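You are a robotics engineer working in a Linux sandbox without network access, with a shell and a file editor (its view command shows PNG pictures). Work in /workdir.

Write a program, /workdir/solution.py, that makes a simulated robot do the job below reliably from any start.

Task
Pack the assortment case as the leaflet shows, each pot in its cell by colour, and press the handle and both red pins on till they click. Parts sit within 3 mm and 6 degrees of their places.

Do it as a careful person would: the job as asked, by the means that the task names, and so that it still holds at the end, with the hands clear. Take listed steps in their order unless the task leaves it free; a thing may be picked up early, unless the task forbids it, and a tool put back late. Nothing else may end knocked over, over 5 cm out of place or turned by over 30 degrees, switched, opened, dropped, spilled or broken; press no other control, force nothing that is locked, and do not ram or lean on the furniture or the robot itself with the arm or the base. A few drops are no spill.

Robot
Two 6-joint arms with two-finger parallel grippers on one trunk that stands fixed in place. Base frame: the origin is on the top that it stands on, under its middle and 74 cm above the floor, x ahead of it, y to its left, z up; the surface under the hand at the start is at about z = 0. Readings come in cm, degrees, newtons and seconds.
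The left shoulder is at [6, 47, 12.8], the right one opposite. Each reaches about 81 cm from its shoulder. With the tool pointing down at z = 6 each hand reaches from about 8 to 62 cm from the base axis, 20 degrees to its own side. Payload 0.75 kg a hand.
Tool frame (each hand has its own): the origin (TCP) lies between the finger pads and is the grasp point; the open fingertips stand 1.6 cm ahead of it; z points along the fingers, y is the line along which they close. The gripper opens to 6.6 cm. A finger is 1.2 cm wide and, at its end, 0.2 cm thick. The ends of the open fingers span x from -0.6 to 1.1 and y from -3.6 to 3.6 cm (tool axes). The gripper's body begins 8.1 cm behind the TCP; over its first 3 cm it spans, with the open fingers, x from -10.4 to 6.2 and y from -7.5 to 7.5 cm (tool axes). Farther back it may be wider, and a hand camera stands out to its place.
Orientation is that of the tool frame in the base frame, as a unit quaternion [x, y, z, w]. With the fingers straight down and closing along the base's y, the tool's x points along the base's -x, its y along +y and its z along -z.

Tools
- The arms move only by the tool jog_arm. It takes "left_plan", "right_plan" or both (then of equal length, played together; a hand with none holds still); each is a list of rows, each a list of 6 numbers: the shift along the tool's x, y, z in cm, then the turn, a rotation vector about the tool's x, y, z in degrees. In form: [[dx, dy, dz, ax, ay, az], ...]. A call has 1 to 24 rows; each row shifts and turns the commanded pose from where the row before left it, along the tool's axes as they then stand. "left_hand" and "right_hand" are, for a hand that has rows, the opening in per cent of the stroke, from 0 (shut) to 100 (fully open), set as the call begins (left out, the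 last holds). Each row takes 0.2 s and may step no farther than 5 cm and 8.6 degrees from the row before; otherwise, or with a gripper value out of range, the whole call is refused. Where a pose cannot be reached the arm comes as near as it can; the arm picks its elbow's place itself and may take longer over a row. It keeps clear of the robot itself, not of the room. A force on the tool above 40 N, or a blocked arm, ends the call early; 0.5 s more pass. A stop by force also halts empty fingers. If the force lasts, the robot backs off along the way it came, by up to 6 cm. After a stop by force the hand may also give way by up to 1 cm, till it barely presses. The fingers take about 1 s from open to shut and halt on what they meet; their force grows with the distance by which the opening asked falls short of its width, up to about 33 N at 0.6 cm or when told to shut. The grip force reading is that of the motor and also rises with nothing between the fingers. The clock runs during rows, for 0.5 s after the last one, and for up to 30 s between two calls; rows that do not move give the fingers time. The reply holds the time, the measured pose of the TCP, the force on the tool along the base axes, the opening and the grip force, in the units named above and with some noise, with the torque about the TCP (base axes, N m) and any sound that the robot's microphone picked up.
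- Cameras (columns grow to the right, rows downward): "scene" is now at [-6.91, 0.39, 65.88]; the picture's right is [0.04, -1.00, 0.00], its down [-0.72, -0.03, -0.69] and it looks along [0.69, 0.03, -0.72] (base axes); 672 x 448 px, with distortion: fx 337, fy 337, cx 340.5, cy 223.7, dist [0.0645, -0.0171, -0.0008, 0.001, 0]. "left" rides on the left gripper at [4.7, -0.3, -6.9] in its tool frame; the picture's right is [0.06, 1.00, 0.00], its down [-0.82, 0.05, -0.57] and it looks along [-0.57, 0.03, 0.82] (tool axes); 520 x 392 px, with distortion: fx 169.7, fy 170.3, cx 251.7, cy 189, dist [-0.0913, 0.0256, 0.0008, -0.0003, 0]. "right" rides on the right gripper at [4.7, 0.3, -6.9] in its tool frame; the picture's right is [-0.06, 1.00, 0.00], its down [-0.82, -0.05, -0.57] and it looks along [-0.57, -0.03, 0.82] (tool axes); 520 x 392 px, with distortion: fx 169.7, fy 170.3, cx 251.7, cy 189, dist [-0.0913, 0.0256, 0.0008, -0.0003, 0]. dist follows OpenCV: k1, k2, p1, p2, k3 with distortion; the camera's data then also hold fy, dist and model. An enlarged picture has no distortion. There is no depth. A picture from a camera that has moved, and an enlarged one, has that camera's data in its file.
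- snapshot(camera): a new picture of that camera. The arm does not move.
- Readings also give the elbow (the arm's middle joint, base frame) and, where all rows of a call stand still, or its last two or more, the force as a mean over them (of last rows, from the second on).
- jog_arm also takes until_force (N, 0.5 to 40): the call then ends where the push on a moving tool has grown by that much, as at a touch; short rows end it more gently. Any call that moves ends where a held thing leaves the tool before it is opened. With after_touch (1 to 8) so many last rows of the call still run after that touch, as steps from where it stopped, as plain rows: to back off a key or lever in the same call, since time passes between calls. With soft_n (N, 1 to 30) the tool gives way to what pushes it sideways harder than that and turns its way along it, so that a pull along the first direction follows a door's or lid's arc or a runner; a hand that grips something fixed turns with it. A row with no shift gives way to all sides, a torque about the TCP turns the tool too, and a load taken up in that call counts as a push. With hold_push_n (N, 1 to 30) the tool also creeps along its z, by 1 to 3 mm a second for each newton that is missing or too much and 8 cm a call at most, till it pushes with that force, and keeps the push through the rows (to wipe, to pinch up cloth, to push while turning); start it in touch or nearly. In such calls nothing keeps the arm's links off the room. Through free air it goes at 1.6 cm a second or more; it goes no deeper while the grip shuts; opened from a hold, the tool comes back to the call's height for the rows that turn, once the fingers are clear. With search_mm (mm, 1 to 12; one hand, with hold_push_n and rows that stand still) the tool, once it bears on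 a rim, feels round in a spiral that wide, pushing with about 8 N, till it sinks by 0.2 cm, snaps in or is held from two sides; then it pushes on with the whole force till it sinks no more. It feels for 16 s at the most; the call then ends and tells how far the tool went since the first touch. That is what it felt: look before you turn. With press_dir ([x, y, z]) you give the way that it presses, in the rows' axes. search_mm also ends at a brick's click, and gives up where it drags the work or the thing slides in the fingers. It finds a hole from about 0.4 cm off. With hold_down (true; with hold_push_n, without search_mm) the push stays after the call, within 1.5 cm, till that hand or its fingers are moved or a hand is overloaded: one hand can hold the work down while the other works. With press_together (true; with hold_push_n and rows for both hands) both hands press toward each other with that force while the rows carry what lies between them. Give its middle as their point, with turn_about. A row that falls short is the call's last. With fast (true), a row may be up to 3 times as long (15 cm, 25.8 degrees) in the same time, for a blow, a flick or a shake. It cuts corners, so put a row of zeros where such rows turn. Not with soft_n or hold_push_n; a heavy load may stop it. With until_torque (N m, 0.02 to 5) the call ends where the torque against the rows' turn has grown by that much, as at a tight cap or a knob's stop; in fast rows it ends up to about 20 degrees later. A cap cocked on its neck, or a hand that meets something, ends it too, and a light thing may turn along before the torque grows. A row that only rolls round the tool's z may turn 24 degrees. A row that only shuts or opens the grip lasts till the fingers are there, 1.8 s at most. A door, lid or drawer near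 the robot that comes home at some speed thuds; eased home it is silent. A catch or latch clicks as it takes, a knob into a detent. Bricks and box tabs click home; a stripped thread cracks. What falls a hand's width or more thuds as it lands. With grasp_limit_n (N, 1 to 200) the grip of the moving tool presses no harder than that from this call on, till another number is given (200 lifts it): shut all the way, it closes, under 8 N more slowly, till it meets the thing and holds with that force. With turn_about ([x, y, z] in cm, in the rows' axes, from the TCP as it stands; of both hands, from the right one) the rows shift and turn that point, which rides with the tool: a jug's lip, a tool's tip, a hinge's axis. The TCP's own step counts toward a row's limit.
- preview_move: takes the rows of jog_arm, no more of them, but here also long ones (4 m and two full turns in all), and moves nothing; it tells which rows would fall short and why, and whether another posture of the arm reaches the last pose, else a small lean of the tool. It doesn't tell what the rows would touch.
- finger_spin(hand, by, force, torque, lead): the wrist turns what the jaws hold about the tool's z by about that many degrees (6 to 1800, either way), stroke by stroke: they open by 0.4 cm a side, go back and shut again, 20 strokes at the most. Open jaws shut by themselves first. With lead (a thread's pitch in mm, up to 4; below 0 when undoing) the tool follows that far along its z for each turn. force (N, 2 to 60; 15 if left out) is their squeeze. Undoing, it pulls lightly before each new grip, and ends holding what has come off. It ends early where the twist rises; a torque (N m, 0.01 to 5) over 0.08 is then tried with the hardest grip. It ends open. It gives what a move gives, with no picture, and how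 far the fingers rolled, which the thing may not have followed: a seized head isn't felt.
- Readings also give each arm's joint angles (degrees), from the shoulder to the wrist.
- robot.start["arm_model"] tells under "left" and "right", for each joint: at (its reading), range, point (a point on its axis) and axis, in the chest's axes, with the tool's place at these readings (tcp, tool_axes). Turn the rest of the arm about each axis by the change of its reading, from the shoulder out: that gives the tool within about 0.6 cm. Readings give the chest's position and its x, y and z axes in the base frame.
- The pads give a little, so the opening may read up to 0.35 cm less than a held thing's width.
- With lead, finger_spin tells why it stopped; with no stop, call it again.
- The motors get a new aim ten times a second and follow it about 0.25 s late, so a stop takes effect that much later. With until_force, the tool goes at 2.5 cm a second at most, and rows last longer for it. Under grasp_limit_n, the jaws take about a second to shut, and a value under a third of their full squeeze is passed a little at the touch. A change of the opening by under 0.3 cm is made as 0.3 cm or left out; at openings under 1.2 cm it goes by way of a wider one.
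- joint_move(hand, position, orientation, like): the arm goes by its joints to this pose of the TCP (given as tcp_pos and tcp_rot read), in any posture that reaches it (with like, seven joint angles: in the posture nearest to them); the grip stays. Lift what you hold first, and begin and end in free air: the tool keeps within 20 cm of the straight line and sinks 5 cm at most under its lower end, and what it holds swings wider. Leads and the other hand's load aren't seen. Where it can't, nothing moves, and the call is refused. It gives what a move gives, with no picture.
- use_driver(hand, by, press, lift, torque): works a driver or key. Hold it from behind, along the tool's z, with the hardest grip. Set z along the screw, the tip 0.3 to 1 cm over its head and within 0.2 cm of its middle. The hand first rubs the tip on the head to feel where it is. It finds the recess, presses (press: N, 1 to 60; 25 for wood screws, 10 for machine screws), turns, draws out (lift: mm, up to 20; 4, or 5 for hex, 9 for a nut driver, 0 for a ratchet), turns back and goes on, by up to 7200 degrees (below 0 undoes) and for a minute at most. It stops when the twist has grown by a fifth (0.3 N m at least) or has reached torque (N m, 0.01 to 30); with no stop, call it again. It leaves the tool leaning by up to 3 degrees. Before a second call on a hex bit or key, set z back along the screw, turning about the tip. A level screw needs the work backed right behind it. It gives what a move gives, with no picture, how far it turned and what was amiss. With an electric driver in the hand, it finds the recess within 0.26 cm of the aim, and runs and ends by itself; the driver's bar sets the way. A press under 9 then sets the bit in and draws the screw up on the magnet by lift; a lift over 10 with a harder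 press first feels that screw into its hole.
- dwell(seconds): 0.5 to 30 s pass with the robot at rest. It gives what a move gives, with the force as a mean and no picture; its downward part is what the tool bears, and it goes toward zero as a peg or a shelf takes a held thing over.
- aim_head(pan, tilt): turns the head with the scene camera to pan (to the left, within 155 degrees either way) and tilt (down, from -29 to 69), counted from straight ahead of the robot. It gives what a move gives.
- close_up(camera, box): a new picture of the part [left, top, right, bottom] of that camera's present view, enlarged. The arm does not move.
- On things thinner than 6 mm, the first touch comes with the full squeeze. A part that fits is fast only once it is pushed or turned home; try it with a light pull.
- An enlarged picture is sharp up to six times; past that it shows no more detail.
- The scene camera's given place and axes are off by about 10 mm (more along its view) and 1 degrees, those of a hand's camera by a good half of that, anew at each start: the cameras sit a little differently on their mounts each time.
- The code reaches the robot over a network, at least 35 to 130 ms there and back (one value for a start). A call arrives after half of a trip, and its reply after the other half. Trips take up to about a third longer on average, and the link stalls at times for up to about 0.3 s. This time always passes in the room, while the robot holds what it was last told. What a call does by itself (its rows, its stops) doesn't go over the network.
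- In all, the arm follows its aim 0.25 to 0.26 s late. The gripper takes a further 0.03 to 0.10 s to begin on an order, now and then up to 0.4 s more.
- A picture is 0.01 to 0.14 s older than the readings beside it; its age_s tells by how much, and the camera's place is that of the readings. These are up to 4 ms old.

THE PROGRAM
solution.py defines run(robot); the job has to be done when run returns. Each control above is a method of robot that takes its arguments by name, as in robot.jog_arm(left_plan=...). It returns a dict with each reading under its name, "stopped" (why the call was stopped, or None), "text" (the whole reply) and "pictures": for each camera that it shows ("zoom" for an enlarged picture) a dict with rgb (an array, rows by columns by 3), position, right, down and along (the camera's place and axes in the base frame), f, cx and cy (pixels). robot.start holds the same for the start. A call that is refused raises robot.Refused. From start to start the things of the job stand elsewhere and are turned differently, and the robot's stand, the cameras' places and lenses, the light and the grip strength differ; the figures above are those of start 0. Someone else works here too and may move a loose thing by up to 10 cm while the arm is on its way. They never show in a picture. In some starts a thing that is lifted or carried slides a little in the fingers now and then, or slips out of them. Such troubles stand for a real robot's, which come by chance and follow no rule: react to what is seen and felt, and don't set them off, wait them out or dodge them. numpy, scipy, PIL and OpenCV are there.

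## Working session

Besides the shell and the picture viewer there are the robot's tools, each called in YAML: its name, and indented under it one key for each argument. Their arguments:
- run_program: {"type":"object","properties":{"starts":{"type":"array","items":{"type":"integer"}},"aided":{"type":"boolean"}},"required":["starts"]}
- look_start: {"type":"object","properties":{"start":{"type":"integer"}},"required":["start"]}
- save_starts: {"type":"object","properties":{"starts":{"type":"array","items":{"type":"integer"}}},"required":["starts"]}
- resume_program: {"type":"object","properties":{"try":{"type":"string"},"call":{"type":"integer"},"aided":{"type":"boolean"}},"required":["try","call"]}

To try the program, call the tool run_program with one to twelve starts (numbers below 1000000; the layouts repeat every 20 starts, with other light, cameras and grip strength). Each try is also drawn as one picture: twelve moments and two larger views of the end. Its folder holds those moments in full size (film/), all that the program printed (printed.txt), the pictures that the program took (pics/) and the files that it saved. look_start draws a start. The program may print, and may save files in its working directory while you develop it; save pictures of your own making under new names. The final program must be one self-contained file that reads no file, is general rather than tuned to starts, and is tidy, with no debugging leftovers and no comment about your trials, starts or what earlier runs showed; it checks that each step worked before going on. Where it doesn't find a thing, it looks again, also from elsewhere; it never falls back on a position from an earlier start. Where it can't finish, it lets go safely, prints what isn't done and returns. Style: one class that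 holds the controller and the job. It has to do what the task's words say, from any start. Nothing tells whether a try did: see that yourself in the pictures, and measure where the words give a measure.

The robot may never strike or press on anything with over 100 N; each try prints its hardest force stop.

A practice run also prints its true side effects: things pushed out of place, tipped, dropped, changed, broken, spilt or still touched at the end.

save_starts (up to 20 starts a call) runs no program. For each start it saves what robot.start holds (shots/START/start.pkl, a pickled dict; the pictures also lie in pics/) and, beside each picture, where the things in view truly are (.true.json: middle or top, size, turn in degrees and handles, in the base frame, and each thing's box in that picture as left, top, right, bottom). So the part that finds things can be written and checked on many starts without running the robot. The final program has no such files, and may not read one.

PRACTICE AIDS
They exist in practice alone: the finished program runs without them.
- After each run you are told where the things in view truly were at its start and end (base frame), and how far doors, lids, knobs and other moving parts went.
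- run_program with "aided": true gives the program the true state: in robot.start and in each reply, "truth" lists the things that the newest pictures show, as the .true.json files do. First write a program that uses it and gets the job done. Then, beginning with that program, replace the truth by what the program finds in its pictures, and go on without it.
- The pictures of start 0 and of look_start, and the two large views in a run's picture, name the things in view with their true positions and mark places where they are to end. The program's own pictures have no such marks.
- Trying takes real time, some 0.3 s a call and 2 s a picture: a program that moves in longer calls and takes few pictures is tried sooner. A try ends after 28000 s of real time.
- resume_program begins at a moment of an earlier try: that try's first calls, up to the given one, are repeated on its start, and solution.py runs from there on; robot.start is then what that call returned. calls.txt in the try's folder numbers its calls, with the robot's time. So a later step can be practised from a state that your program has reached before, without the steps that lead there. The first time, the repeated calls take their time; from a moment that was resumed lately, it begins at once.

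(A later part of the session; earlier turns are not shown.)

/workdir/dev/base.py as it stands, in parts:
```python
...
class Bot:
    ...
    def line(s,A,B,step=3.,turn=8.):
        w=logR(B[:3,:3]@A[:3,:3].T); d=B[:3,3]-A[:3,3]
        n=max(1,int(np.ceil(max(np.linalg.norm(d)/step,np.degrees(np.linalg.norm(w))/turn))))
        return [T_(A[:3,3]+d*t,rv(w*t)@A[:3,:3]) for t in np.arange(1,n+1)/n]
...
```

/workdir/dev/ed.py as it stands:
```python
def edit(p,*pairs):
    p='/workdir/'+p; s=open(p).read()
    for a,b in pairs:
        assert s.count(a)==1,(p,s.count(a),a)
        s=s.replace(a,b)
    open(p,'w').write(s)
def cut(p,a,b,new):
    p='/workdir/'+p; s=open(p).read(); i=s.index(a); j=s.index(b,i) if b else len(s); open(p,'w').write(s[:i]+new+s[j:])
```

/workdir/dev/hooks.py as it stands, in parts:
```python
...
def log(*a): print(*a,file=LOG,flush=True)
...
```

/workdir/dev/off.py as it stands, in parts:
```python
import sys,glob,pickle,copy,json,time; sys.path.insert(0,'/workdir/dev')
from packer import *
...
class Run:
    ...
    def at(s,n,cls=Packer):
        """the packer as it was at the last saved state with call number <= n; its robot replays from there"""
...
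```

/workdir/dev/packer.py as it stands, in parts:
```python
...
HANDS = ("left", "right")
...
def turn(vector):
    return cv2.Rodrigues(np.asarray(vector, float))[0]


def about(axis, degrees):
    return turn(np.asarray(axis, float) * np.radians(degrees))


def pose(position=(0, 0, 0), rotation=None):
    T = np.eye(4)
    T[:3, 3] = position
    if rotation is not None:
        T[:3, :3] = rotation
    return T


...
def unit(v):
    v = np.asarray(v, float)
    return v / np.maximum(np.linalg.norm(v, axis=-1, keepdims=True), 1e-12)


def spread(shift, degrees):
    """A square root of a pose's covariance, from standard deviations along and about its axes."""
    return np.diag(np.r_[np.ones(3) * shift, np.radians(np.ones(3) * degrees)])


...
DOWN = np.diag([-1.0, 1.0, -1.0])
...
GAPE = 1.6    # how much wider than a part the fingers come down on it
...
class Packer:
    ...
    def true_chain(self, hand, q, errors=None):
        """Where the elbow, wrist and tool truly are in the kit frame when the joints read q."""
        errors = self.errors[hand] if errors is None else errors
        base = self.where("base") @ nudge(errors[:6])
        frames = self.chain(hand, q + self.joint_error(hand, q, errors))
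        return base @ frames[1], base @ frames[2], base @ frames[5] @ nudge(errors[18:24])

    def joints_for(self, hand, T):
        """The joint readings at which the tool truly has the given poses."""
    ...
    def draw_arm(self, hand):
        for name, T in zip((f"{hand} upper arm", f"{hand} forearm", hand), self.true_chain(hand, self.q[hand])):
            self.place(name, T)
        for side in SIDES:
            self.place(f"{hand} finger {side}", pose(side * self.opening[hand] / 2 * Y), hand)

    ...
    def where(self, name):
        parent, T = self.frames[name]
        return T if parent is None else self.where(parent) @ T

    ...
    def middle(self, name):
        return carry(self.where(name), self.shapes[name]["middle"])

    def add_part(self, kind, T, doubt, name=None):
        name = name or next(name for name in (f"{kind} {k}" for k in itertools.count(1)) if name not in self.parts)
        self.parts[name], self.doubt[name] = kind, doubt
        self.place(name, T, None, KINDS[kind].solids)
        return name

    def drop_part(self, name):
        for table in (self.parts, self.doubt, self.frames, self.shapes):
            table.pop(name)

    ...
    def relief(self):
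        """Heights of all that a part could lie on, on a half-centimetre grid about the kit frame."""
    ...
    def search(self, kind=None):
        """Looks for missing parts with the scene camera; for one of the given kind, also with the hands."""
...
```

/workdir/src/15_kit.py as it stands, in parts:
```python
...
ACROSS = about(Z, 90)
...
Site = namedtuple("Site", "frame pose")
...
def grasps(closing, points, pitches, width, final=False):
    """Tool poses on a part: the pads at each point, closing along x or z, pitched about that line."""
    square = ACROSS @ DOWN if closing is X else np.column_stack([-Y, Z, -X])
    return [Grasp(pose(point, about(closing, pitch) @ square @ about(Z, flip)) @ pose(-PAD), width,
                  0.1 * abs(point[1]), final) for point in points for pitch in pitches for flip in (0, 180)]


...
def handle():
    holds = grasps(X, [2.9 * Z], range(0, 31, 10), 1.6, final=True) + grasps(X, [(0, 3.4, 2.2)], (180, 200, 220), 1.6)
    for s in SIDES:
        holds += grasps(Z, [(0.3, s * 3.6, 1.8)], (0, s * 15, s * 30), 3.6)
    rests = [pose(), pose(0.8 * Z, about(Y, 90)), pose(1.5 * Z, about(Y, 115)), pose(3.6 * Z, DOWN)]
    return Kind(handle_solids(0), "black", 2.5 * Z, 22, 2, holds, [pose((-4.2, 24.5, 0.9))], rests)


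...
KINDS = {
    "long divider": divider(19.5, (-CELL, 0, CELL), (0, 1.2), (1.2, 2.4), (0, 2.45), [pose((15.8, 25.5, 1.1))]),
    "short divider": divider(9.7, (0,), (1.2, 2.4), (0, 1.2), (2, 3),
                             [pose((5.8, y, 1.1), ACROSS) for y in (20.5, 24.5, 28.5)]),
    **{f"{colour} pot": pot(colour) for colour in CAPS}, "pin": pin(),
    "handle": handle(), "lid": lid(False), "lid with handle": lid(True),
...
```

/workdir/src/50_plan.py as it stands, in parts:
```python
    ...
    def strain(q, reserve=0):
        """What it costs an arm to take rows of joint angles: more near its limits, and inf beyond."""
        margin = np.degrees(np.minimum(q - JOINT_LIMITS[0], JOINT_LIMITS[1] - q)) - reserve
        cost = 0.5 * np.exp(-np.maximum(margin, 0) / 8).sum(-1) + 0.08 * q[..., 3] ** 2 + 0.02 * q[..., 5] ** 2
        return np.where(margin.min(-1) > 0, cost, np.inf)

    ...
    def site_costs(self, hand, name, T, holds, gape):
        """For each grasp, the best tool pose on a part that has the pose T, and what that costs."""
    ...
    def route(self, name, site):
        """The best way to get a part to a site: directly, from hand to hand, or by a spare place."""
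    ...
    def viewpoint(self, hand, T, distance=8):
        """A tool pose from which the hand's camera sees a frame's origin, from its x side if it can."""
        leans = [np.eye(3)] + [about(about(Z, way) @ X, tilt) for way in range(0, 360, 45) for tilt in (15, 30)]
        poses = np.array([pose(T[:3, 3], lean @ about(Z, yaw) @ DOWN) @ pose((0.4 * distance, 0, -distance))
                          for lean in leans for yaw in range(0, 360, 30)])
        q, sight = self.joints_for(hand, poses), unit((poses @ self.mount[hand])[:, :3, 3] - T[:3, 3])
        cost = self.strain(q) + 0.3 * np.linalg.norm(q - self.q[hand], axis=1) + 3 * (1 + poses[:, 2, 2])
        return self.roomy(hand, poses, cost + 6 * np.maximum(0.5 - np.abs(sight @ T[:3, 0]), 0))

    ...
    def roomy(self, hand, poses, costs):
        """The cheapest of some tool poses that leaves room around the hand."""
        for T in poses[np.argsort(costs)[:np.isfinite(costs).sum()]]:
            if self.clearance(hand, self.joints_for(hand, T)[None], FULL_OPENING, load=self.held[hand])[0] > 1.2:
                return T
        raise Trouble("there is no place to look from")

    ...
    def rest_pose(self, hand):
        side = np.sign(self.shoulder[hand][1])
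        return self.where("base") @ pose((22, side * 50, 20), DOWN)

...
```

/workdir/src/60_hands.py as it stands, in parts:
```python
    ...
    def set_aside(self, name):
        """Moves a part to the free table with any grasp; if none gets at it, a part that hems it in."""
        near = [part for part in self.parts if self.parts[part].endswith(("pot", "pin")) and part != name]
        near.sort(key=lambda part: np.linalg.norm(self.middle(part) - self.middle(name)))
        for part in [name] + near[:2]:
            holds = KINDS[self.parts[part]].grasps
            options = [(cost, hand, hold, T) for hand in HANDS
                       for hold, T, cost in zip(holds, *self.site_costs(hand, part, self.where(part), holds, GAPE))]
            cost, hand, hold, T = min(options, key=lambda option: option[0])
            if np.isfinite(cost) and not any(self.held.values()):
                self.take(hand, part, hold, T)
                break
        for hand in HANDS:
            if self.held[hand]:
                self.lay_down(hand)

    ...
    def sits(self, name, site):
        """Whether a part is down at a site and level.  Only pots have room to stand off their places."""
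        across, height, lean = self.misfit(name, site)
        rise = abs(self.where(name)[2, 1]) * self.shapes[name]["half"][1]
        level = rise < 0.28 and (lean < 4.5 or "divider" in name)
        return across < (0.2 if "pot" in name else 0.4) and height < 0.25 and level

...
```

View /tmp/a.png

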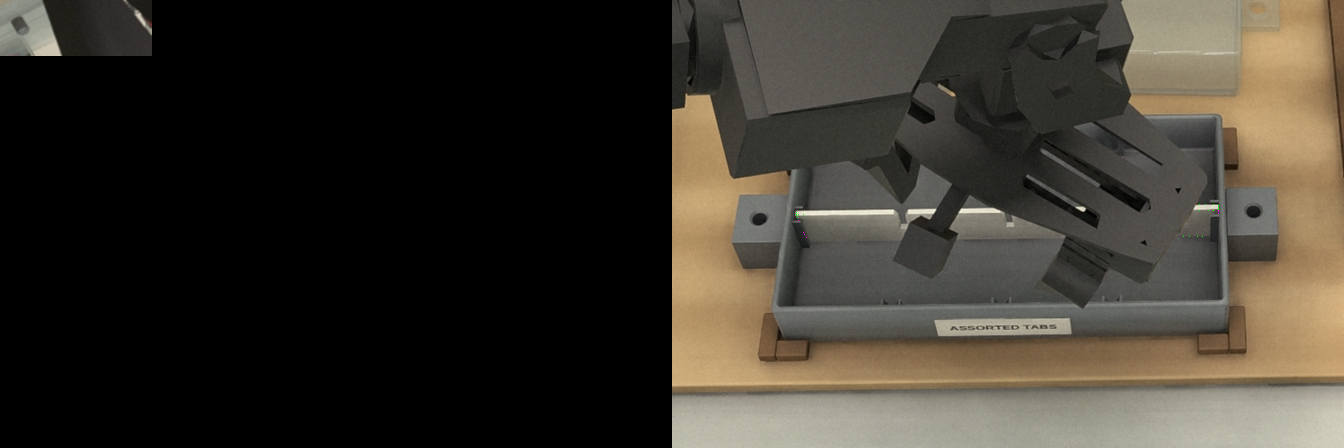

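```bash
cd /workdir && cat > /tmp/e.py <<'E'
import sys; sys.path.insert(0,'/workdir/dev')
from ed import *
edit('src/15_kit.py',
 ('''closing along x or z, pitched about that line."""
    square = ACROSS @ DOWN if closing is X else np.column_stack([-Y, Z, -X])
''','''closing along one of its axes, pitched about that line."""
    square = ACROSS @ DOWN if closing is X else DOWN if closing is Y else np.column_stack([-Y, Z, -X])
'''),
 ('''(0, s * 15, s * 30), 3.6)
''','''(0, s * 15, s * 30), 3.6)
        holds += grasps(Y, [(0, s * 3.6, 1)], (70, 90, 110, 130, 155), 1.56)
'''))
edit('src/50_plan.py',
 ('''        return np.where(margin.min(-1) > 0, cost, np.inf)''','''        return np.where(margin.min(-1) > 0, cost + 5 * np.exp(-q[..., 2] / 0.2), np.inf)'''),
 ('''from its x side if it can."""
        leans = [np.eye(3)] + [about(about(Z, way) @ X, tilt) for way in range(0, 360, 45) for tilt in (15, 30)]''',
  '''from its x side if it can.

        The arm should not hide that place from the scene camera.
        """
        leans = [np.eye(3)] + [about(about(Z, way) @ X, tilt) for way in range(0, 360, 45) for tilt in (15, 30, 45)]'''),
 ('''        return self.roomy(hand, poses, cost + 6''','''        elbow, wrist, tool = (frames[:, :3, 3] - T[:3, 3] for frames in self.true_chain(hand, q))
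        for points, radius in (((tool + wrist) / 2, 11), (wrist, 6), ((3 * wrist + elbow) / 4, 6), ((wrist + elbow) / 2, 6)):
            aside = np.linalg.norm(np.cross(points, unit(self.where("scene camera")[:3, 3] - T[:3, 3])), axis=1)
            cost += 0.3 * np.maximum(radius - aside, 0)
        return self.roomy(hand, poses, cost + 6'''))
edit('src/60_hands.py',("rise < 0.28 and","rise < 0.4 and"),
 ('''        near = [part for part in self.parts if self.parts[part].endswith(("pot", "pin")) and part != name]
        near.sort(key=lambda part: np.linalg.norm(self.middle(part) - self.middle(name)))
        for part in [name] + near[:2]:
''','''        far = {part: np.linalg.norm(self.middle(part) - self.middle(name)) for part in self.parts
               if part == name or self.parts[part].endswith(("pot", "pin"))}
        for part in sorted((part for part in far if far[part] < self.shapes[name]["radius"] + 4), key=far.get):
'''))
E
python3 /tmp/e.py && ./build.sh e3 && cat > dev/cover.py <<'E'
# which resting poses of a dropped part have no grasp / no route; usage: cover.py run 'step title' count region
import sys,os,re; sys.path.insert(0,'/workdir/dev')
from off import *
from scipy.optimize import minimize
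def setup(run,title):
    r=Run(run); m=int(re.search('===== %s call (\d+)'%title,open(r.dir+'/log.txt').read()).group(1))
    m=[s[0] for s in r.D['states'] if s[0]>=m and isinstance(s[1],tuple) and s[1][0]=='route'][0]
    r.D['states']=[s for s in r.D['states'] if s[0]<m or s[0]==m and isinstance(s[1],tuple) and s[1][0]=='route']
    p=r.at(m); _,name,site=p.info
    for h in HANDS: p.held[h]=None; p.q[h]=p.joints_for(h,p.rest_pose(h)); p.draw_arm(h)
    return p,name,Site(*site)
def drop(p,shape,relief,rng,lo,hi):
    pts=shape['edges'][::3,:3]-shape['middle']
    for k,s,_,_ in shape['solids']:
        if k=='rod':
            a=np.linspace(0,2*np.pi,16,endpoint=False); pts=np.vstack([pts]+[np.column_stack([s[0]+s[4]*np.cos(a),s[1]+s[4]*np.sin(a),z+0*a])-shape['middle'] for z in np.linspace(s[2],s[3],6)])
    c=rng.uniform(lo,hi); R0=Rotation.random(random_state=rng).as_matrix()
    def h(v):
        q=pts@(turn([v[0],v[1],0])@R0).T; cells=np.clip(np.round((q[:,:2]+c+v[2:]*2-(6,0))*2+(100,130)).astype(int),0,(199,259))
        return (relief[cells[:,0],cells[:,1]]-q[:,2]).max()+0.3*np.hypot(*v[2:])
    v=np.zeros(4); best=h(v)
    for s in np.geomspace(.4,.01,900):
        w=v+rng.normal(size=4)*s; e=h(w)
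        if e<best: v,best=w,e
    R=turn([v[0],v[1],0])@R0
    return pose(np.r_[c+v[2:]*2,best-0.3*np.hypot(*v[2:])]-R@shape['middle'],R)
def one(a):
    run,title,n,lo,hi=a; p,name,site=setup(run,title); kind=p.parts[name]; shape=p.shapes[name]; rng=np.random.default_rng(3)
    p.drop_part(name); relief=p.relief(); out=[]
    for k in range(n):
        T=drop(p,shape,relief,rng,lo,hi); p.add_part(kind,T,spread(.1,1),name); t=time.time(); route=p.route(name,site)
        if not np.isfinite(route.cost):
            pick=min(p.site_costs(h,name,T,KINDS[kind].grasps,GAPE)[1].min() for h in HANDS)
            out.append('   %s z-axis %s y-axis %s %s'%(p.middle(name).round(1),T[:3,2].round(1),T[:3,1].round(1) if KINDS[kind].turns==2 else '','no way on' if np.isfinite(pick) else 'NO PICK'))
        p.drop_part(name)
    return '%s: %d of %d without route\n'%(title,len(out),n)+'\n'.join(out[:7])
if __name__=='__main__':
    from multiprocessing import Pool
    J={'l':('the long divider',24,(-6,0),(15,26)),'s':('short divider 2',30,(-6,-5),(10,28)),'p':('the blue pot in cell 6',50,(-10,-30),(14,10)),'h':('the handle',30,(-14,-10),(14,28)),'n':('the left pin',40,(-10,-28),(6,14))}
    for x in Pool(2).imap(one,[('014_start1',*J[k]) for k in sys.argv[1]]): print(x)
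E
time OMP_NUM_THREADS=1 python3 -W ignore dev/cover.py lsphn
```

```text
2063 solution.py
the long divider: 4 of 24 without route
   [ 9.5 12.8  1.4] z-axis [ 0.1  0.9 -0.3] y-axis [ 1.  -0.1 -0. ] NO PICK
   [13.4 18.4  1.3] z-axis [ 1.  -0.   0.2] y-axis [-0. -1. -0.] NO PICK
   [8.6 1.4 3. ] z-axis [-0.8  0.6  0.2] y-axis [-0.6 -0.8  0.2] NO PICK
   [15.1  8.3  1.1] z-axis [ 0.1 -1.  -0. ] y-axis [ 1.   0.1 -0. ] NO PICK
short divider 2: 2 of 30 without route
   [10.3  6.3  1.1] z-axis [ 0.1 -1.   0. ] y-axis [ 1.   0.1 -0. ] NO PICK
   [ 7.9 -0.5  1.3] z-axis [-0.4 -0.9  0. ] y-axis [-0.9  0.4  0. ] NO PICK
the blue pot in cell 6: 9 of 50 without route
   [ 6.9 -0.9  2.5] z-axis [0. 1. 0.] y-axis  NO PICK
   [12.7 -1.7  2.5] z-axis [1. 0. 0.] y-axis  NO PICK
   [ 7.8 -0.3  2.5] z-axis [-0.4  0.9  0. ] y-axis  NO PICK
   [6.9 6.3 2.5] z-axis [0. 1. 0.] y-axis  NO PICK
   [11.3  2.6  2.5] z-axis [ 0.7 -0.8  0. ] y-axis  NO PICK
   [7.9 2.9 2.5] z-axis [-0.1  1.   0. ] y-axis  NO PICK
   [7.8 6.4 2.5] z-axis [-1. -0.  0.] y-axis  no way on
the handle: 11 of 30 without route
   [9.4 4.2 1.7] z-axis [-0.9 -0.5  0. ] y-axis [-0.5  0.9 -0. ] NO PICK
   [-4.   0.4  4.7] z-axis [-0.5 -0.5  0.7] y-axis [-0.8  0.1 -0.6] NO PICK
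   [10.2 -3.3  1.7] z-axis [-0.5 -0.9  0. ] y-axis [-0.9  0.5 -0. ] NO PICK
   [7.7 0.2 2. ] z-axis [ 1.  -0.1 -0.2] y-axis [ 0.1  1.  -0. ] NO PICK
   [ 3.  -1.   5.6] z-axis [-0.1  0.6  0.8] y-axis [-0.9 -0.5  0.2] NO PICK
   [7.7 5.1 2.8] z-axis [-0.6  0.1  0.8] y-axis [ 0.2  1.  -0. ] NO PICK
   [ 5.4 -9.8  2.3] z-axis [ 0.7 -0.6  0.2] y-axis [-0.6 -0.8 -0.1] no way on
the left pin: 25 of 40 without route
   [ -8.6 -18.    0.7] z-axis [-0.1  1.  -0. ] y-axis  NO PICK
   [-1.9  2.3  7. ] z-axis [-0.1 -1.  -0. ] y-axis  NO PICK
   [  3.5 -12.7   1.6] z-axis [-0.9 -0.5 -0. ] y-axis  NO PICK
   [ -1.4 -13.1   1.6] z-axis [ 1.  -0.3 -0. ] y-axis  NO PICK
   [ -1.8 -23.9   1.6] z-axis [-0.2 -1.  -0. ] y-axis  NO PICK
   [3.8 4.6 2. ] z-axis [ 1.  -0.2 -0.1] y-axis  NO PICK
   [ -4.4 -12.6   1.6] z-axis [ 0.8 -0.6 -0. ] y-axis  NO PICK
real	1m37.938s
user	2m16.620s
sys	0m0.160s
```

```bash
cd /workdir && ls . src dev runs | head -150 && wc -l src/*.py && cat build.sh
```

```text
.:
build.sh
dev
pics
runs
shots
solution.py
src
start0

dev:
__pycache__
b1.py
base.py
c.py
cover.py
e1.py
e2.py
e3.py
ed.py
geom.py
hooks.py
lag.py
lag2.py
m.py
mock.py
mont.py
n1.py
n2.py
off.py
packer.py
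reg.py
regs.py
rough.py
t1.py
t2.py
t3.py
t4.py
t5.py
t6.py
t7.py
t8.py
v.py
vis.py
z.py

runs:
002_start0
003_start0
004_start0
005_start1
006_start3
007_start0
008_start1
008_start14
008_start2
008_start3
008_start5
008_start7
008_start8
008_start9
009_start0
009_start1
009_start2
009_start9
010_start0
010_start1
010_start7
010_start8
011_start0
011_start1
011_start7
011_start8
012_start0
012_start1
012_start2
012_start8
013_start1
013_start2
013_start7
013_start9
014_start1
014_start10
014_start12
014_start15
014_start3
014_start4
014_start5
014_start8

src:
10_head.py
15_kit.py
20_arm.py
30_vision.py
40_look.py
45_search.py
50_plan.py
60_hands.py
70_job.py
90_run.py
   154 src/10_head.py
   156 src/15_kit.py
   201 src/20_arm.py
   264 src/30_vision.py
   186 src/40_look.py
   223 src/45_search.py
   236 src/50_plan.py
   358 src/60_hands.py
   157 src/70_job.py
     4 src/90_run.py
  1939 total
#!/bin/bash
# build.sh final | build.sh <dev file with run()>
cd /workdir
cat src/[1-8]*.py > dev/packer.py
if [ "$1" = final ]; then cat src/[1-9]*.py > solution.py; else cat dev/packer.py dev/hooks.py dev/$1.py > solution.py; fi
python3 -c "import ast;ast.parse(open('/workdir/solution.py').read())" && wc -l solution.py
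```

```bash
cd /workdir && cat src/10_head.py src/15_kit.py src/20_arm.py
```

```text
"""Packs the assortment case: dividers, pots, handle, lid and locking pins.

Lengths are in cm.  Poses are 4x4 matrices in the kit frame, whose origin lies on the table
under the middle of the case, with x toward the leaflet, y to the left and z up.  The program
keeps a model of the kit and of both arms, and fits its edges to every picture that it takes.
"""
import itertools
import re
from collections import Counter, namedtuple

import cv2
import numpy as np
from scipy.linalg import block_diag
from scipy.spatial.transform import Rotation

X, Y, Z = np.eye(3)
HANDS = ("left", "right")
SIDES = (-1, 1)


def other(hand):
    return HANDS[hand == "left"]


def turn(vector):
    return cv2.Rodrigues(np.asarray(vector, float))[0]


def about(axis, degrees):
    return turn(np.asarray(axis, float) * np.radians(degrees))


def pose(position=(0, 0, 0), rotation=None):
    T = np.eye(4)
    T[:3, 3] = position
    if rotation is not None:
        T[:3, :3] = rotation
    return T


def inverse(T):
    return pose(-T[:3, :3].T @ T[:3, 3], T[:3, :3].T)


def carry(T, points):
    return np.asarray(points, float) @ T[:3, :3].T + T[:3, 3]


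def raised(T, height):
    return pose(height * Z) @ T


def backed(T, distance):
    """Tool poses drawn back from a grasp, as steeply as the gap between the fingers allows."""
    T = np.array(T)
    T[..., :3, 3] += distance * unit(Z - T[..., 2, 1, None] * T[..., :3, 1])
    return T


def nudge(twist):
    return pose(twist[:3], turn(twist[3:]))


def gap(A, B):
    """The shift and turn, in A's axes, that lead from pose A to pose B."""
    D = inverse(A) @ B
    return np.r_[D[:3, 3], Rotation.from_matrix(D[:3, :3]).as_rotvec()]


def apart(A, B):
    """How far two poses lie apart, in cm and in degrees."""
    twist = gap(A, B)
    return np.linalg.norm(twist[:3]), np.degrees(np.linalg.norm(twist[3:]))


def unit(v):
    v = np.asarray(v, float)
    return v / np.maximum(np.linalg.norm(v, axis=-1, keepdims=True), 1e-12)


def spread(shift, degrees):
    """A square root of a pose's covariance, from standard deviations along and about its axes."""
    return np.diag(np.r_[np.ones(3) * shift, np.radians(np.ones(3) * degrees)])


def widen(root, more):
    return np.linalg.cholesky(root @ root.T + more @ more.T)


def hinge(axis, angle, length):
    """Poses that turn about y or z by the given angles and then step along the new z."""
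    T = np.zeros(np.shape(angle) + (4, 4)) + np.eye(4)
    i, j = (2, 0) if axis == 1 else (0, 1)
    T[..., i, i] = T[..., j, j] = np.cos(angle)
    T[..., j, i], T[..., i, j] = np.sin(angle), -np.sin(angle)
    T[..., :3, 3] = length * T[..., :3, 2]
    return T


def tone(rgb):
    """Log colour as brightness, which counts for less, and two parts of hue."""
    return np.log(rgb + 12) @ np.float32([[0.14, 0.14, 0.14], [0.707, 0, -0.707], [-0.408, 0.816, -0.408]]).T


def box(xs, ys, zs, material, rounding=0.0):
    corners = list(itertools.product(sorted(xs), sorted(ys), sorted(zs)))
    return "block", np.array(corners, float), material, rounding


def rod(x, y, zs, radius, material, rounding=0.0):
    return "rod", np.array([x, y, *zs, radius], float), material, rounding


def wedge(first, second, side, material):
    """A block between two sections (z, least x, most x, inner y, outer y) of a finger."""
    corners = [(s[i], side * s[j], s[0]) for i in (1, 2) for j in (3, 4) for s in (first, second)]
    return "block", np.array(corners, float), material, 0.0


# Typical colours.  "blind" stands for surfaces whose outline or look is not known well.
COLOURS = {
    "table": (165, 170, 168), "board": (195, 152, 100), "rack": (112, 80, 54),
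    "case": (108, 114, 122), "hole": (30, 32, 36), "white": (218, 215, 203),
    "black": (42, 43, 44), "glass": (150, 165, 168), "jar": (145, 150, 148),
    "red": (200, 45, 40), "yellow": (215, 170, 30), "green": (40, 125, 75), "blue": (35, 90, 175),
    "blind": (60, 60, 60),
}
MATERIALS = list(COLOURS)
PALETTE = np.array(list(COLOURS.values()), float)
BLACK, GLASS, JAR, BLIND = (MATERIALS.index(name) for name in ("black", "glass", "jar", "blind"))
CAPS = ("red", "yellow", "green", "blue")
VIVID, DARK = ([MATERIALS.index(name) for name in names] for names in (CAPS, ("rack", "case", "hole", "black")))

# The arm.  Joints: waist, shoulder, elbow, forearm roll, wrist bend, tool roll.
JOINT_AXES = (2, 1, 1, 2, 1, 2)
JOINT_LIMITS = np.radians([(-150, -50, 20, -125, 18, -168), (150, 78, 155, 125, 121, 168)])
LAST_RESERVE = np.array([3, 3, 10, 3, 3, 3])  # degrees beyond these that serve once a part is in the hand
STIFFNESS = np.degrees([0.6, 4.6, 3.7, 0.3, 1.0, 0.15])   # N m per radian
FRICTION = np.radians([0.28, 0.2, 0.42, 0.12, 0.12, 0.27])  # how far a moving joint trails its command,
GEAR_LOSS = np.radians([0, 0.06, 0, 0, 0, 0])              # and how much farther for each N m of load
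DEAD_BAND = np.radians([0.05, 0.11, 0.08, 0.04, 0.03, 0.05])
# Unknowns of an arm's true pose: base, joint offsets, flex per N m, tool, and a part that is local.
ARM_DOUBT = np.r_[1.8, 1.8, 0.4, np.radians([0.5, 0.5, 1.5]), np.radians([1, 1, 1, 2.5, 2.5, 2.5]),
                  np.radians([0.001, 0.08, 0.12, 0.6, 0.6, 0.001]), 0.2, 0.2, 0.2, np.radians([0.5] * 3),
                  np.radians([0.1, 0.12, 0.12, 0.2, 0.2, 0.2])]
DOWN = np.diag([-1.0, 1.0, -1.0])
SHUT, FULL_OPENING = 0.06, 6.6
GAPE = 1.6    # how much wider than a part the fingers come down on it
DETOUR = 4.0  # what a change of grasp costs, next to awkward postures
PAD = np.array([0.27, 0.0, 0.8])  # the middle of the fingers' gripping faces, in the tool frame
FINGER = np.array([(1.5, -0.22, 0.78, 0.0, 0.17), (-2.0, -1.6, 1.4, 0.25, 1.8),
                   (-5.0, -3.0, 2.7, 0.35, 2.8), (-8.1, -2.9, 2.2, 0.0, 3.1)])
HAND_BODY = [box((-3, 6.2), (-7.5, 7.5), (-11.8, -8.1), "blind"), box((-10.4, -3), (-3, 3), (-14.5, -8.1), "blind"),
             box((-3.2, 3.2), (-3.2, 3.2), (-22, -11.8), "blind")]

# The kit.  Long parts have their length along their own y, and every part has its foot at z = 0.
FLOOR, RIM, LUG, CELL, PIN_HOLE, PIN_FOOT = 1.3, 3.9, 3.35, 4.9, 11.4, 2.08
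BOARD = [box((-7.2, 18.8), (-36, 36), (0, 0.9), "board"), box((14.9, 16.7), (15.25, 35.75), (0.9, 2), "rack"),
         box((0.4, 11.2), (19, 30), (0.9, 2), "rack"), box((-0.8, 16.4), (-32.9, -16.1), (0.9, 1.8), "rack"),
         box((-5.8, -3.6), (-28.75, -20.25), (0.9, 3), "rack")]
CASE = [box((-5.1, 5.1), (-10, 10), (0.9, FLOOR), "case")]
for s in SIDES:
    BOARD += [box((t * 3.9, t * 6.1), (s * 10.2, s * 11), (0.9, 1.5), "rack", 0.08) for t in SIDES]
    BOARD += [box((-6.1, -5.3), (s * 8.8, s * 10.2), (0.9, 1.5), "rack", 0.08),
              rod(-4.2, 24.5 + s * 3.6, (0.9, 1.5), 0.35, "rack")]
    CASE += [box((s * 5.2, s * 4.92), (-10.1, 10.1), (0.9, RIM), "case", 0.1),
             box((-5.2, 5.2), (s * 10.1, s * 9.82), (0.9, RIM), "case", 0.1),
             box((-1.3, 1.3), (s * 10.1, s * 12.5), (0.9, LUG), "case"),
             rod(0, s * PIN_HOLE, (LUG - 0.02, LUG + 0.005), 0.33, "hole")]
    CASE += [box((t * 0.3, t * 0.45), (s * 9.82, s * 9.42), (1, 3.6), "case") for t in SIDES]
    CASE += [box((s * 4.92, s * 4.52), (y + t * 0.3, y + t * 0.45), (1, 3.6), "case")
             for t in SIDES for y in (-CELL, 0, CELL)]
ACROSS = about(Z, 90)
POCKETS = [pose((x, y, 1.1)) for x in (1.4, 7.8, 14.2) for y in (-18.3, -24.5, -30.7)]
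CELLS = [pose((x, y, FLOOR)) for x in (2.48, -2.48) for y in (7.38, 2.45, -2.45, -7.38)]
# The leaflet, about the middle of its view from above: x runs up the sheet and z out of it.
LEAFLET = [box((-5, 25), (-11.3, 31.3), (-1, 0.3), "blind")]
LEAFLET_LEAN, LEAFLET_HEIGHT = about(Y, -62.5), 4.35
LEAFLET_DISCS = np.array([(x, y) for x in (1.55, -1.55) for y in (4.57, 1.52, -1.52, -4.57)])
# The next bench place, which the hands keep out of.
NEIGHBOUR = [box((-6.4, 15.6), (-110, -42.9), (0, 0.9), "board"), box((-6.4, 15.6), (-110, -44.8), (0.9, 3), "blind"),
             ("block", np.array([(x + z / 2, y, z) for x in (20, 22) for y in (-95, -47.5) for z in (0, 27)]), "blind", 0.0)]

# A grasp is "final" if the part can be fitted with it.  A part looks the same after any of its "turns"
# about z; "anchor" and "area" are the middle and size of the patch that has its colour; "homes" are its
# places in the racks, and "rests" the ways in which it lies about.
Grasp = namedtuple("Grasp", "pose width cost final")
Kind = namedtuple("Kind", "solids colour anchor area turns grasps homes rests")
# A site is a pose in a named frame.  A route takes a part to a site, by way of a meeting of the hands or not.
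Site = namedtuple("Site", "frame pose")
Route = namedtuple("Route", "cost hand grasp pick meeting site final")
Step = namedtuple("Step", "title kind site fit")


def grasps(closing, points, pitches, width, final=False):
    """Tool poses on a part: the pads at each point, closing along one of its axes, pitched about that line."""
    square = ACROSS @ DOWN if closing is X else DOWN if closing is Y else np.column_stack([-Y, Z, -X])
    return [Grasp(pose(point, about(closing, pitch) @ square @ about(Z, flip)) @ pose(-PAD), width,
                  0.1 * abs(point[1]), final) for point in points for pitch in pitches for flip in (0, 180)]


def divider(length, notches, solid, notched, offsets, homes):
    ends = [-length / 2] + [y + s * 0.24 for y in notches for s in SIDES] + [length / 2]
    solids = [box((-0.15, 0.15), (ends[0], ends[-1]), solid, "white")]
    solids += [box((-0.15, 0.15), ys, notched, "white") for ys in zip(ends[::2], ends[1::2])]
    holds = grasps(X, [(0, y, 1.95) for y in offsets], range(-36, 37, 12), 0.3, final=True)
    holds += grasps(Z, [(0.62, s * y, 1.2) for s in SIDES for y in (length / 2 - 1.8, length / 7)], [0], 2.4)
    holds += grasps(X, [(0, length / 2 - 1.5, 0.7)], (120, 150, 180, 210, 240, 270), 0.3)
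    return Kind(solids, "white", 1.2 * Z, 2 * length, 2, holds, homes, [pose(0.15 * Z, about(Y, 90)), pose()])


def pot(colour):
    solids = [rod(0, 0, (3.68, 5), 1.645, colour, 0.08), rod(0, 0, (0, 3.68), 1.54, "jar")]
    holds = grasps(X, [4.35 * Z], range(0, 41, 10), 3.3, final=True) + grasps(X, [4.35 * Z], (50, 60), 3.3)
    holds += grasps(X, [1.9 * Z], (75, 90, 105, 120), 3.15) + grasps(X, [0.9 * Z], (90, 125, 160), 3.15)
    holds += grasps(X, [4.35 * Z], (80, 105), 3.3) + grasps(Z, [(0.3, 0, 2.5)], [0], 5)
    rests = [pose(), pose(1.55 * Z, about(Y, 88)), pose(1.55 * Z, about(Y, 78)), pose(5 * Z, DOWN)]
    return Kind(solids, colour, 4.35 * Z, 6, 24, holds, POCKETS, rests)


def handle_solids(z):
    legs = [rod(0, s * 3.6, (z, z + 2.2), 0.78, "black") for s in SIDES]
    return legs + [box((-0.8, 0.8), (-4.5, 4.5), (z + 2.2, z + 3.6), "black", 0.25)]


def handle():
    holds = grasps(X, [2.9 * Z], range(0, 31, 10), 1.6, final=True) + grasps(X, [(0, 3.4, 2.2)], (180, 200, 220), 1.6)
    for s in SIDES:
        holds += grasps(Z, [(0.3, s * 3.6, 1.8)], (0, s * 15, s * 30), 3.6)
        holds += grasps(Y, [(0, s * 3.6, 1)], (70, 90, 110, 130, 155), 1.56)
    rests = [pose(), pose(0.8 * Z, about(Y, 90)), pose(1.5 * Z, about(Y, 115)), pose(3.6 * Z, DOWN)]
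    return Kind(handle_solids(0), "black", 2.5 * Z, 22, 2, holds, [pose((-4.2, 24.5, 0.9))], rests)


def lid(with_handle):
    solids = [box((-5.55, 5.55), (-10.45, 10.45), (0, 3.6), "glass", 0.1)]
    solids += [box((-1.3, 1.3), (s * 10.45, s * 12.5), (0, 0.5), "glass") for s in SIDES]
    if with_handle:
        holds = grasps(X, [6.5 * Z], range(0, 31, 10), 1.6, final=True)
        return Kind(solids + handle_solids(3.6), "black", 6.1 * Z, 22, 2, holds, [], [pose()])
    solids += [rod(0, s * 3.6, (3.6, 4.5), 0.4, "case", 0.06) for s in SIDES]
    return Kind(solids, "case", np.array([0, 3.6, 4.1]), 0.9, 2, [], [pose((12.8, 0, 0.9))], [pose()])


def pin():
    solids = [rod(0, 0, (2.35, 6.4), 0.6, "red", 0.15), rod(0, 0, (1.9, 2.35), 0.75, "red"),
              rod(0, 0, (0, 1.9), 0.3, "red")]
    holds = grasps(X, [5.8 * Z], range(0, 41, 10), 1.2, final=True) + grasps(X, [(0, -0.25, 3.1)], (90, 105, 120), 1.2)
    return Kind(solids, "red", 3.8 * Z, 6, 24, holds, [pose((-4.7, y, 1.2)) for y in (-21.7, -27.3)],
                [pose(0.7 * Z, about(Y, 90)), pose()])


KINDS = {
    "long divider": divider(19.5, (-CELL, 0, CELL), (0, 1.2), (1.2, 2.4), (0, 2.45), [pose((15.8, 25.5, 1.1))]),
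    "short divider": divider(9.7, (0,), (1.2, 2.4), (0, 1.2), (2, 3),
                             [pose((5.8, y, 1.1), ACROSS) for y in (20.5, 24.5, 28.5)]),
    **{f"{colour} pot": pot(colour) for colour in CAPS}, "pin": pin(),
    "handle": handle(), "lid": lid(False), "lid with handle": lid(True),
}


class Trouble(Exception):
    """A step did not go as it should."""


class Packer:
    """The controller of both arms, and the packing job."""

    def __init__(self, robot):
        self.robot, self.random = robot, np.random.default_rng(0)
        self.frames, self.shapes, self.doubt, self.parts, self.lenses = {}, {}, {}, {}, {}
        self.shoulder, self.lengths, self.q, self.opening = {}, {}, {}, {}
        self.errors = {hand: np.zeros(30) for hand in HANDS}
        self.error_doubt = {hand: np.diag(ARM_DOUBT ** 2) for hand in HANDS}
        self.last_seen = {hand: np.zeros(6) for hand in HANDS}
        self.lag = {hand: np.tile([0.0, 0.55, 1.0], (6, 1)) for hand in HANDS}
        self.lag_doubt = {hand: np.array([np.diag([2 * band, 0.2, 0.25]) ** 2 for band in DEAD_BAND]) for hand in HANDS}
        self.held, self.grasp, self.as_taken, self.clicked = dict.fromkeys(HANDS), {}, {}, False
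        self.kit, self.seated, self.lost_at = Counter(), {}, np.zeros(3)
        self.place("base", pose())
        self.place("table", pose(), None, [box((-100, 100), (-200, 200), (-5, 0), "table")])
        self.place("head post", pose(), "base", [rod(-2.5, 0, (0, 3), 5.5, "blind"), rod(-5, 0, (3, 40), 3, "blind")])
        for hand in HANDS:
            self.build_arm(hand)
        self.note(robot.start)
        self.command = {hand: self.resting_command(hand) for hand in HANDS}
        self.in_step, self.steady = dict.fromkeys(HANDS, False), dict.fromkeys(HANDS, False)
        for camera, view in robot.start["pictures"].items():
            self.lenses[camera] = view["f"], np.array([view["cx"], view["cy"]]), np.array(view["rgb"].shape[1::-1])
        self.mount = {hand: inverse(self.where(hand)) @ self.camera_pose(robot.start["pictures"][hand]) for hand in HANDS}
        for hand in HANDS:
            self.place(f"{hand} camera", self.mount[hand], hand, [box((-1, 1), (-1, 1), (-2, 0.2), "blind")])

    def build_arm(self, hand):
        model = self.robot.start["arm_model"][hand]
        points = np.array([model["point"][k] for k in (1, 3, 5)] + [model["tcp"]])
        upper, fore, tool = np.linalg.norm(np.diff(points, axis=0), axis=1)
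        self.lengths[hand] = 0, upper, fore, 0, 0, tool
        self.shoulder[hand] = points[0] + self.robot.start["chest position"][2] * Z
        self.place(f"{hand} stand", pose(self.shoulder[hand] * (1, 1, 0)), "base",
                   [rod(0, 0, (0, 3), 13, "blind"), rod(0, 0, (3, 18), 8.5, "blind")])
        self.place(f"{hand} upper arm", pose(), None, [rod(-2, 0, (-upper, 3), 6, "blind")])
        self.place(f"{hand} forearm", pose(), None, [rod(0, 0, (-fore, 2), 3.8, "blind")])
        self.place(hand, pose(), None, HAND_BODY)
        for side in SIDES:
            self.place(f"{hand} finger {side}", pose(), hand, [
                wedge(FINGER[0], FINGER[1], side, "black"),
                wedge((-1.7, -1.5, 1.4, 0.15, 2.0), (-3.8, -2.6, 2.2, 0.3, 3.6), side, "blind"),
                wedge((-3.8, -2.6, 2.2, 0.3, 3.6), (-8.1, -3.0, 2.4, 0.3, 3.8), side, "blind")])

    # ------------------------------------------------------------------ kinematics

    def chain(self, hand, q):
        """The frame after each joint, in the base frame, for one row or many rows of joint angles."""
        frames = [pose(self.shoulder[hand])]
        for joint, (axis, length) in enumerate(zip(JOINT_AXES, self.lengths[hand])):
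            frames.append(frames[-1] @ hinge(axis, q[..., joint], length))
        return frames[1:]

    def solve(self, hand, T):
        """The joint angles, elbow up and wrist bent forward, for tool poses in the base frame."""
        _, upper, fore, _, _, tool = self.lengths[hand]
        x, y, z = np.moveaxis(T[..., :3, 3] - tool * T[..., :3, 2] - self.shoulder[hand], -1, 0)
        bend = np.arccos(np.clip((x * x + y * y + z * z - upper ** 2 - fore ** 2) / (2 * upper * fore), -1, 1))
        lean = np.arctan2(np.hypot(x, y), z) - np.arctan2(fore * np.sin(bend), upper + fore * np.cos(bend))
        W = np.swapaxes(hinge(2, np.arctan2(y, x), 0) @ hinge(1, lean + bend, 0), -1, -2) @ T
        return np.stack([np.arctan2(y, x), lean, bend, np.arctan2(W[..., 1, 2], W[..., 0, 2]),
                         np.arccos(np.clip(W[..., 2, 2], -1, 1)), np.arctan2(W[..., 2, 1], -W[..., 2, 0])], -1)

    def torques(self, hand, q, force=None):
        """The joint torques that carry the arm's weight or, given a force, make the pads exert it."""
        frames = self.chain(hand, q)
        elbow, wrist, tool = (frames[k][..., :3, 3] for k in (1, 2, 5))
        loads = [(2, elbow, 8.3 * Z), (3, wrist, 6.4 * Z), (6, (wrist + tool) / 2, 8.3 * Z)]
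        if force is not None:
            loads = [(6, tool + frames[5][..., :3, :3] @ PAD, force)]
        result = np.zeros(np.shape(q))
        for joint, pivot in enumerate([self.shoulder[hand]] * 2 + [elbow] + [wrist] * 3):
            for carriers, point, push in loads:
                if joint < carriers:
                    moment = np.cross(point - pivot, push) / 100
                    result[..., joint] += (moment * frames[joint][..., :3, JOINT_AXES[joint]]).sum(-1)
        return result

    def nearness(self, hand, q):
        """How much of the error seen in the hand's last picture still holds at other joint angles."""
        return np.exp(-np.linalg.norm(q - self.last_seen[hand], axis=-1, keepdims=True) / 0.8)

    def joint_error(self, hand, q, errors):
        return errors[6:12] + errors[12:18] * self.torques(hand, q) + errors[24:] * self.nearness(hand, q)

    def true_chain(self, hand, q, errors=None):
        """Where the elbow, wrist and tool truly are in the kit frame when the joints read q."""
        errors = self.errors[hand] if errors is None else errors
        base = self.where("base") @ nudge(errors[:6])
        frames = self.chain(hand, q + self.joint_error(hand, q, errors))
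        return base @ frames[1], base @ frames[2], base @ frames[5] @ nudge(errors[18:24])

    def joints_for(self, hand, T):
        """The joint readings at which the tool truly has the given poses."""
        errors = self.errors[hand]
        base = self.where("base") @ nudge(errors[:6])
        q = true = self.solve(hand, inverse(base) @ np.asarray(T) @ inverse(nudge(errors[18:24])))
        for _ in range(2):
            q = true - self.joint_error(hand, q, errors)
        return q

    def expect(self, hand):
        """How the tool's pose depends on the arm's unknowns, and the covariance that they give it."""
        q, errors, doubt = self.q[hand], self.errors[hand], self.error_doubt[hand]
        fade = np.r_[np.ones(24), np.full(6, self.nearness(hand, q)[0])]
        errors *= fade
        doubt *= np.outer(fade, fade)
        doubt += np.diag((1 - fade ** 2) * ARM_DOUBT ** 2)
        self.last_seen[hand], T = q, self.where(hand)
        slopes = np.array([gap(T, self.true_chain(hand, q, errors + 1e-5 * e)[2]) for e in np.eye(30)]).T / 1e-5
        return slopes, slopes @ doubt @ slopes.T + spread(0.01, 0.03) ** 2

    def learn(self, hand, slopes, before, after, twist):
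        """Kalman update of the arm's unknowns from a picture that moved the tool by a twist."""
        gain = self.error_doubt[hand] @ slopes.T @ np.linalg.inv(before)
        self.errors[hand] += gain @ twist
        self.error_doubt[hand] -= gain @ (before - after) @ gain.T
        self.draw_arm(hand)

    def draw_arm(self, hand):
        for name, T in zip((f"{hand} upper arm", f"{hand} forearm", hand), self.true_chain(hand, self.q[hand])):
            self.place(name, T)
        for side in SIDES:
            self.place(f"{hand} finger {side}", pose(side * self.opening[hand] / 2 * Y), hand)

    # ------------------------------------------------------------------ motion

    def ask(self, control, **arguments):
        """Calls a control of the robot, and listens for a click meanwhile."""
        reply = getattr(self.robot, control)(**arguments)
        self.clicked |= bool(re.search(r"heard:.*(snap|click)", reply.get("text", "")))
        return reply

    def note(self, reply):
        """Takes in the readings of a reply."""
        self.reply = reply
        for hand in HANDS:
            T = pose(reply[f"{hand}_tcp_pos"], Rotation.from_quat(reply[f"{hand}_tcp_rot"]).as_matrix())
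            self.q[hand], self.opening[hand] = self.solve(hand, T), reply[f"{hand}_grip_width"]
            self.draw_arm(hand)

    def lag_terms(self, hand, q, way):
        """A joint trails its command by a constant, by its sag under load and by its friction."""
        load = self.torques(hand, q)
        return np.stack([np.ones(np.shape(q)), load / STIFFNESS, way * (FRICTION + GEAR_LOSS * np.abs(load))], -1)

    def send(self, hand, commands, **options):
        """Plays rows of commanded joint angles.  Returns whether they ran without a stop."""
        poses = [self.command[hand]]
        for T in self.chain(hand, np.array(commands))[5]:
            start, (far, angle) = poses[-1], apart(poses[-1], T)
            count = int(max(far / 4.8, angle / 8.4)) + 1
            poses += [start @ nudge(gap(start, T) * (k + 1) / count) for k in range(count)]
        rows = [(gap(A, B) * np.r_[1, 1, 1, np.degrees([1, 1, 1])]).tolist() for A, B in zip(poses, poses[1:])]
        for first in range(0, len(rows), 24):
            self.note(self.ask("jog_arm", **{f"{hand}_plan": rows[first:first + 24]}, **options))
            if self.reply["stopped"]:
                break
        done = not self.reply["stopped"]
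        self.command[hand] = poses[-1] if done else self.resting_command(hand)
        self.in_step[hand] &= done
        for name in [self.held[either] for either in HANDS if self.held[either] and self.opening[either] <= SHUT]:
            self.lose(name, "has slipped out")
        return done

    def resting_command(self, hand):
        q = self.q[hand]
        return self.chain(hand, q + (self.lag_terms(hand, q, np.zeros(6)) * self.lag[hand]).sum(-1))[5]

    def get_in_step(self, hand):
        """Gives the arm an absolute command, so that later rows start from a known one."""
        T = self.resting_command(hand)
        base_rotation = Rotation.from_matrix(T[:3, :3]).as_quat()
        try:
            self.note(self.ask("joint_move", hand=hand, position=T[:3, 3].tolist(), orientation=base_rotation.tolist(),
                               like=list(self.reply[f"{hand}_joint angles"])))
            self.command[hand], self.in_step[hand] = T, True
        except self.robot.Refused:
            pass

    def follow(self, hand, path, free=True, **options):
        """Leads the joints along a path, ahead by their lag, which is learnt from moves in free air."""
        path = np.vstack([path, path[-1]])
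        held, way, ways = self.q[hand], np.zeros(6), []
        for q in path:
            moves = np.abs(q - held) > DEAD_BAND
            way, held = np.where(moves, np.sign(q - held), way), np.where(moves, q, held)
            ways.append(way)
        terms = self.lag_terms(hand, path, np.array(ways))
        commands = path + (terms * self.lag[hand]).sum(-1)
        travel = np.minimum(np.linalg.norm(path[-1] - self.q[hand]), 1)
        done = self.send(hand, commands, **options)
        for joint in np.flatnonzero(way) if done and free else ():
            doubt, term = self.lag_doubt[hand][joint], terms[-1, joint]
            doubt[0, 0] += DEAD_BAND[joint] ** 2 * (0.25 + travel)
            gain = doubt @ term / (term @ doubt @ term + np.radians(0.12) ** 2)
            self.lag[hand][joint] += gain * np.clip(path[-1, joint] - self.q[hand][joint], -0.02, 0.02)
            doubt -= np.outer(gain, term @ doubt)
        return done

    @staticmethod
    def eased(steps):
        """Shares of a way, in about that many rows, that start and end gently."""
        t = np.linspace(0, 1, int(steps * 1.5) + 3)[1:]
        return t * t * (3 - 2 * t)

    def glide(self, hand, T, pace=1.0, **options):
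        """Moves the tool in a straight line, at about pace cm a row."""
        start = self.where(hand)
        far, angle = apart(start, T)
        poses = [start @ nudge(gap(start, T) * share) for share in self.eased(max(far, angle / 3) / pace)]
        return self.follow(hand, self.joints_for(hand, poses), **options)

    def settle(self, hand, T, points, tolerance):
        """Brings some points of the tool to within a tolerance of their places, across; the last bit by the wrist."""
        def error(here):
            shifts = carry(T, points) - carry(here, points)
            return np.r_[shifts[:, :2].ravel(), 0.2 * shifts[:, 2].mean(), 2 * gap(here, T)[3:]]

        for _ in range(5):
            now, goal = error(self.where(hand)), self.joints_for(hand, T)
            across = np.hypot(*now[:-4].reshape(-1, 2).T).max()
            near = abs(now[-4]) < 0.2 * 0.3 and np.linalg.norm(now[-3:]) < 2 * np.radians(1.5)
            if near and across < tolerance:
                return
            if near and across < 0.3:
                wrist = np.eye(6)[3:]
                slopes = [(now - error(self.true_chain(hand, self.q[hand] + 1e-4 * e)[2])) / 1e-4 for e in wrist]
                goal = self.q[hand] + np.linalg.lstsq(np.transpose(slopes), now, None)[0] @ wrist
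            self.follow(hand, [goal])
            tolerance *= 1.15

    def bear_down(self, hand, q, newtons):
        """Makes the pads push straight down at about the joint angles q."""
        ahead = self.torques(hand, q, -newtons * Z) / STIFFNESS
        return self.follow(hand, [q + ahead * share for share in (0.7, 0.85, 1, 1)], free=False)

    def relax(self, hand):
        """Takes the strain off the arm where it stands."""
        for _ in range(2):
            self.follow(hand, [self.q[hand]], free=False)

    def grip(self, hand, opening):
        share = float(np.clip(opening / FULL_OPENING, 0, 1))
        self.note(self.ask("jog_arm", **{f"{hand}_plan": [[0.0] * 6], f"{hand}_hand": 100 * share}))
```

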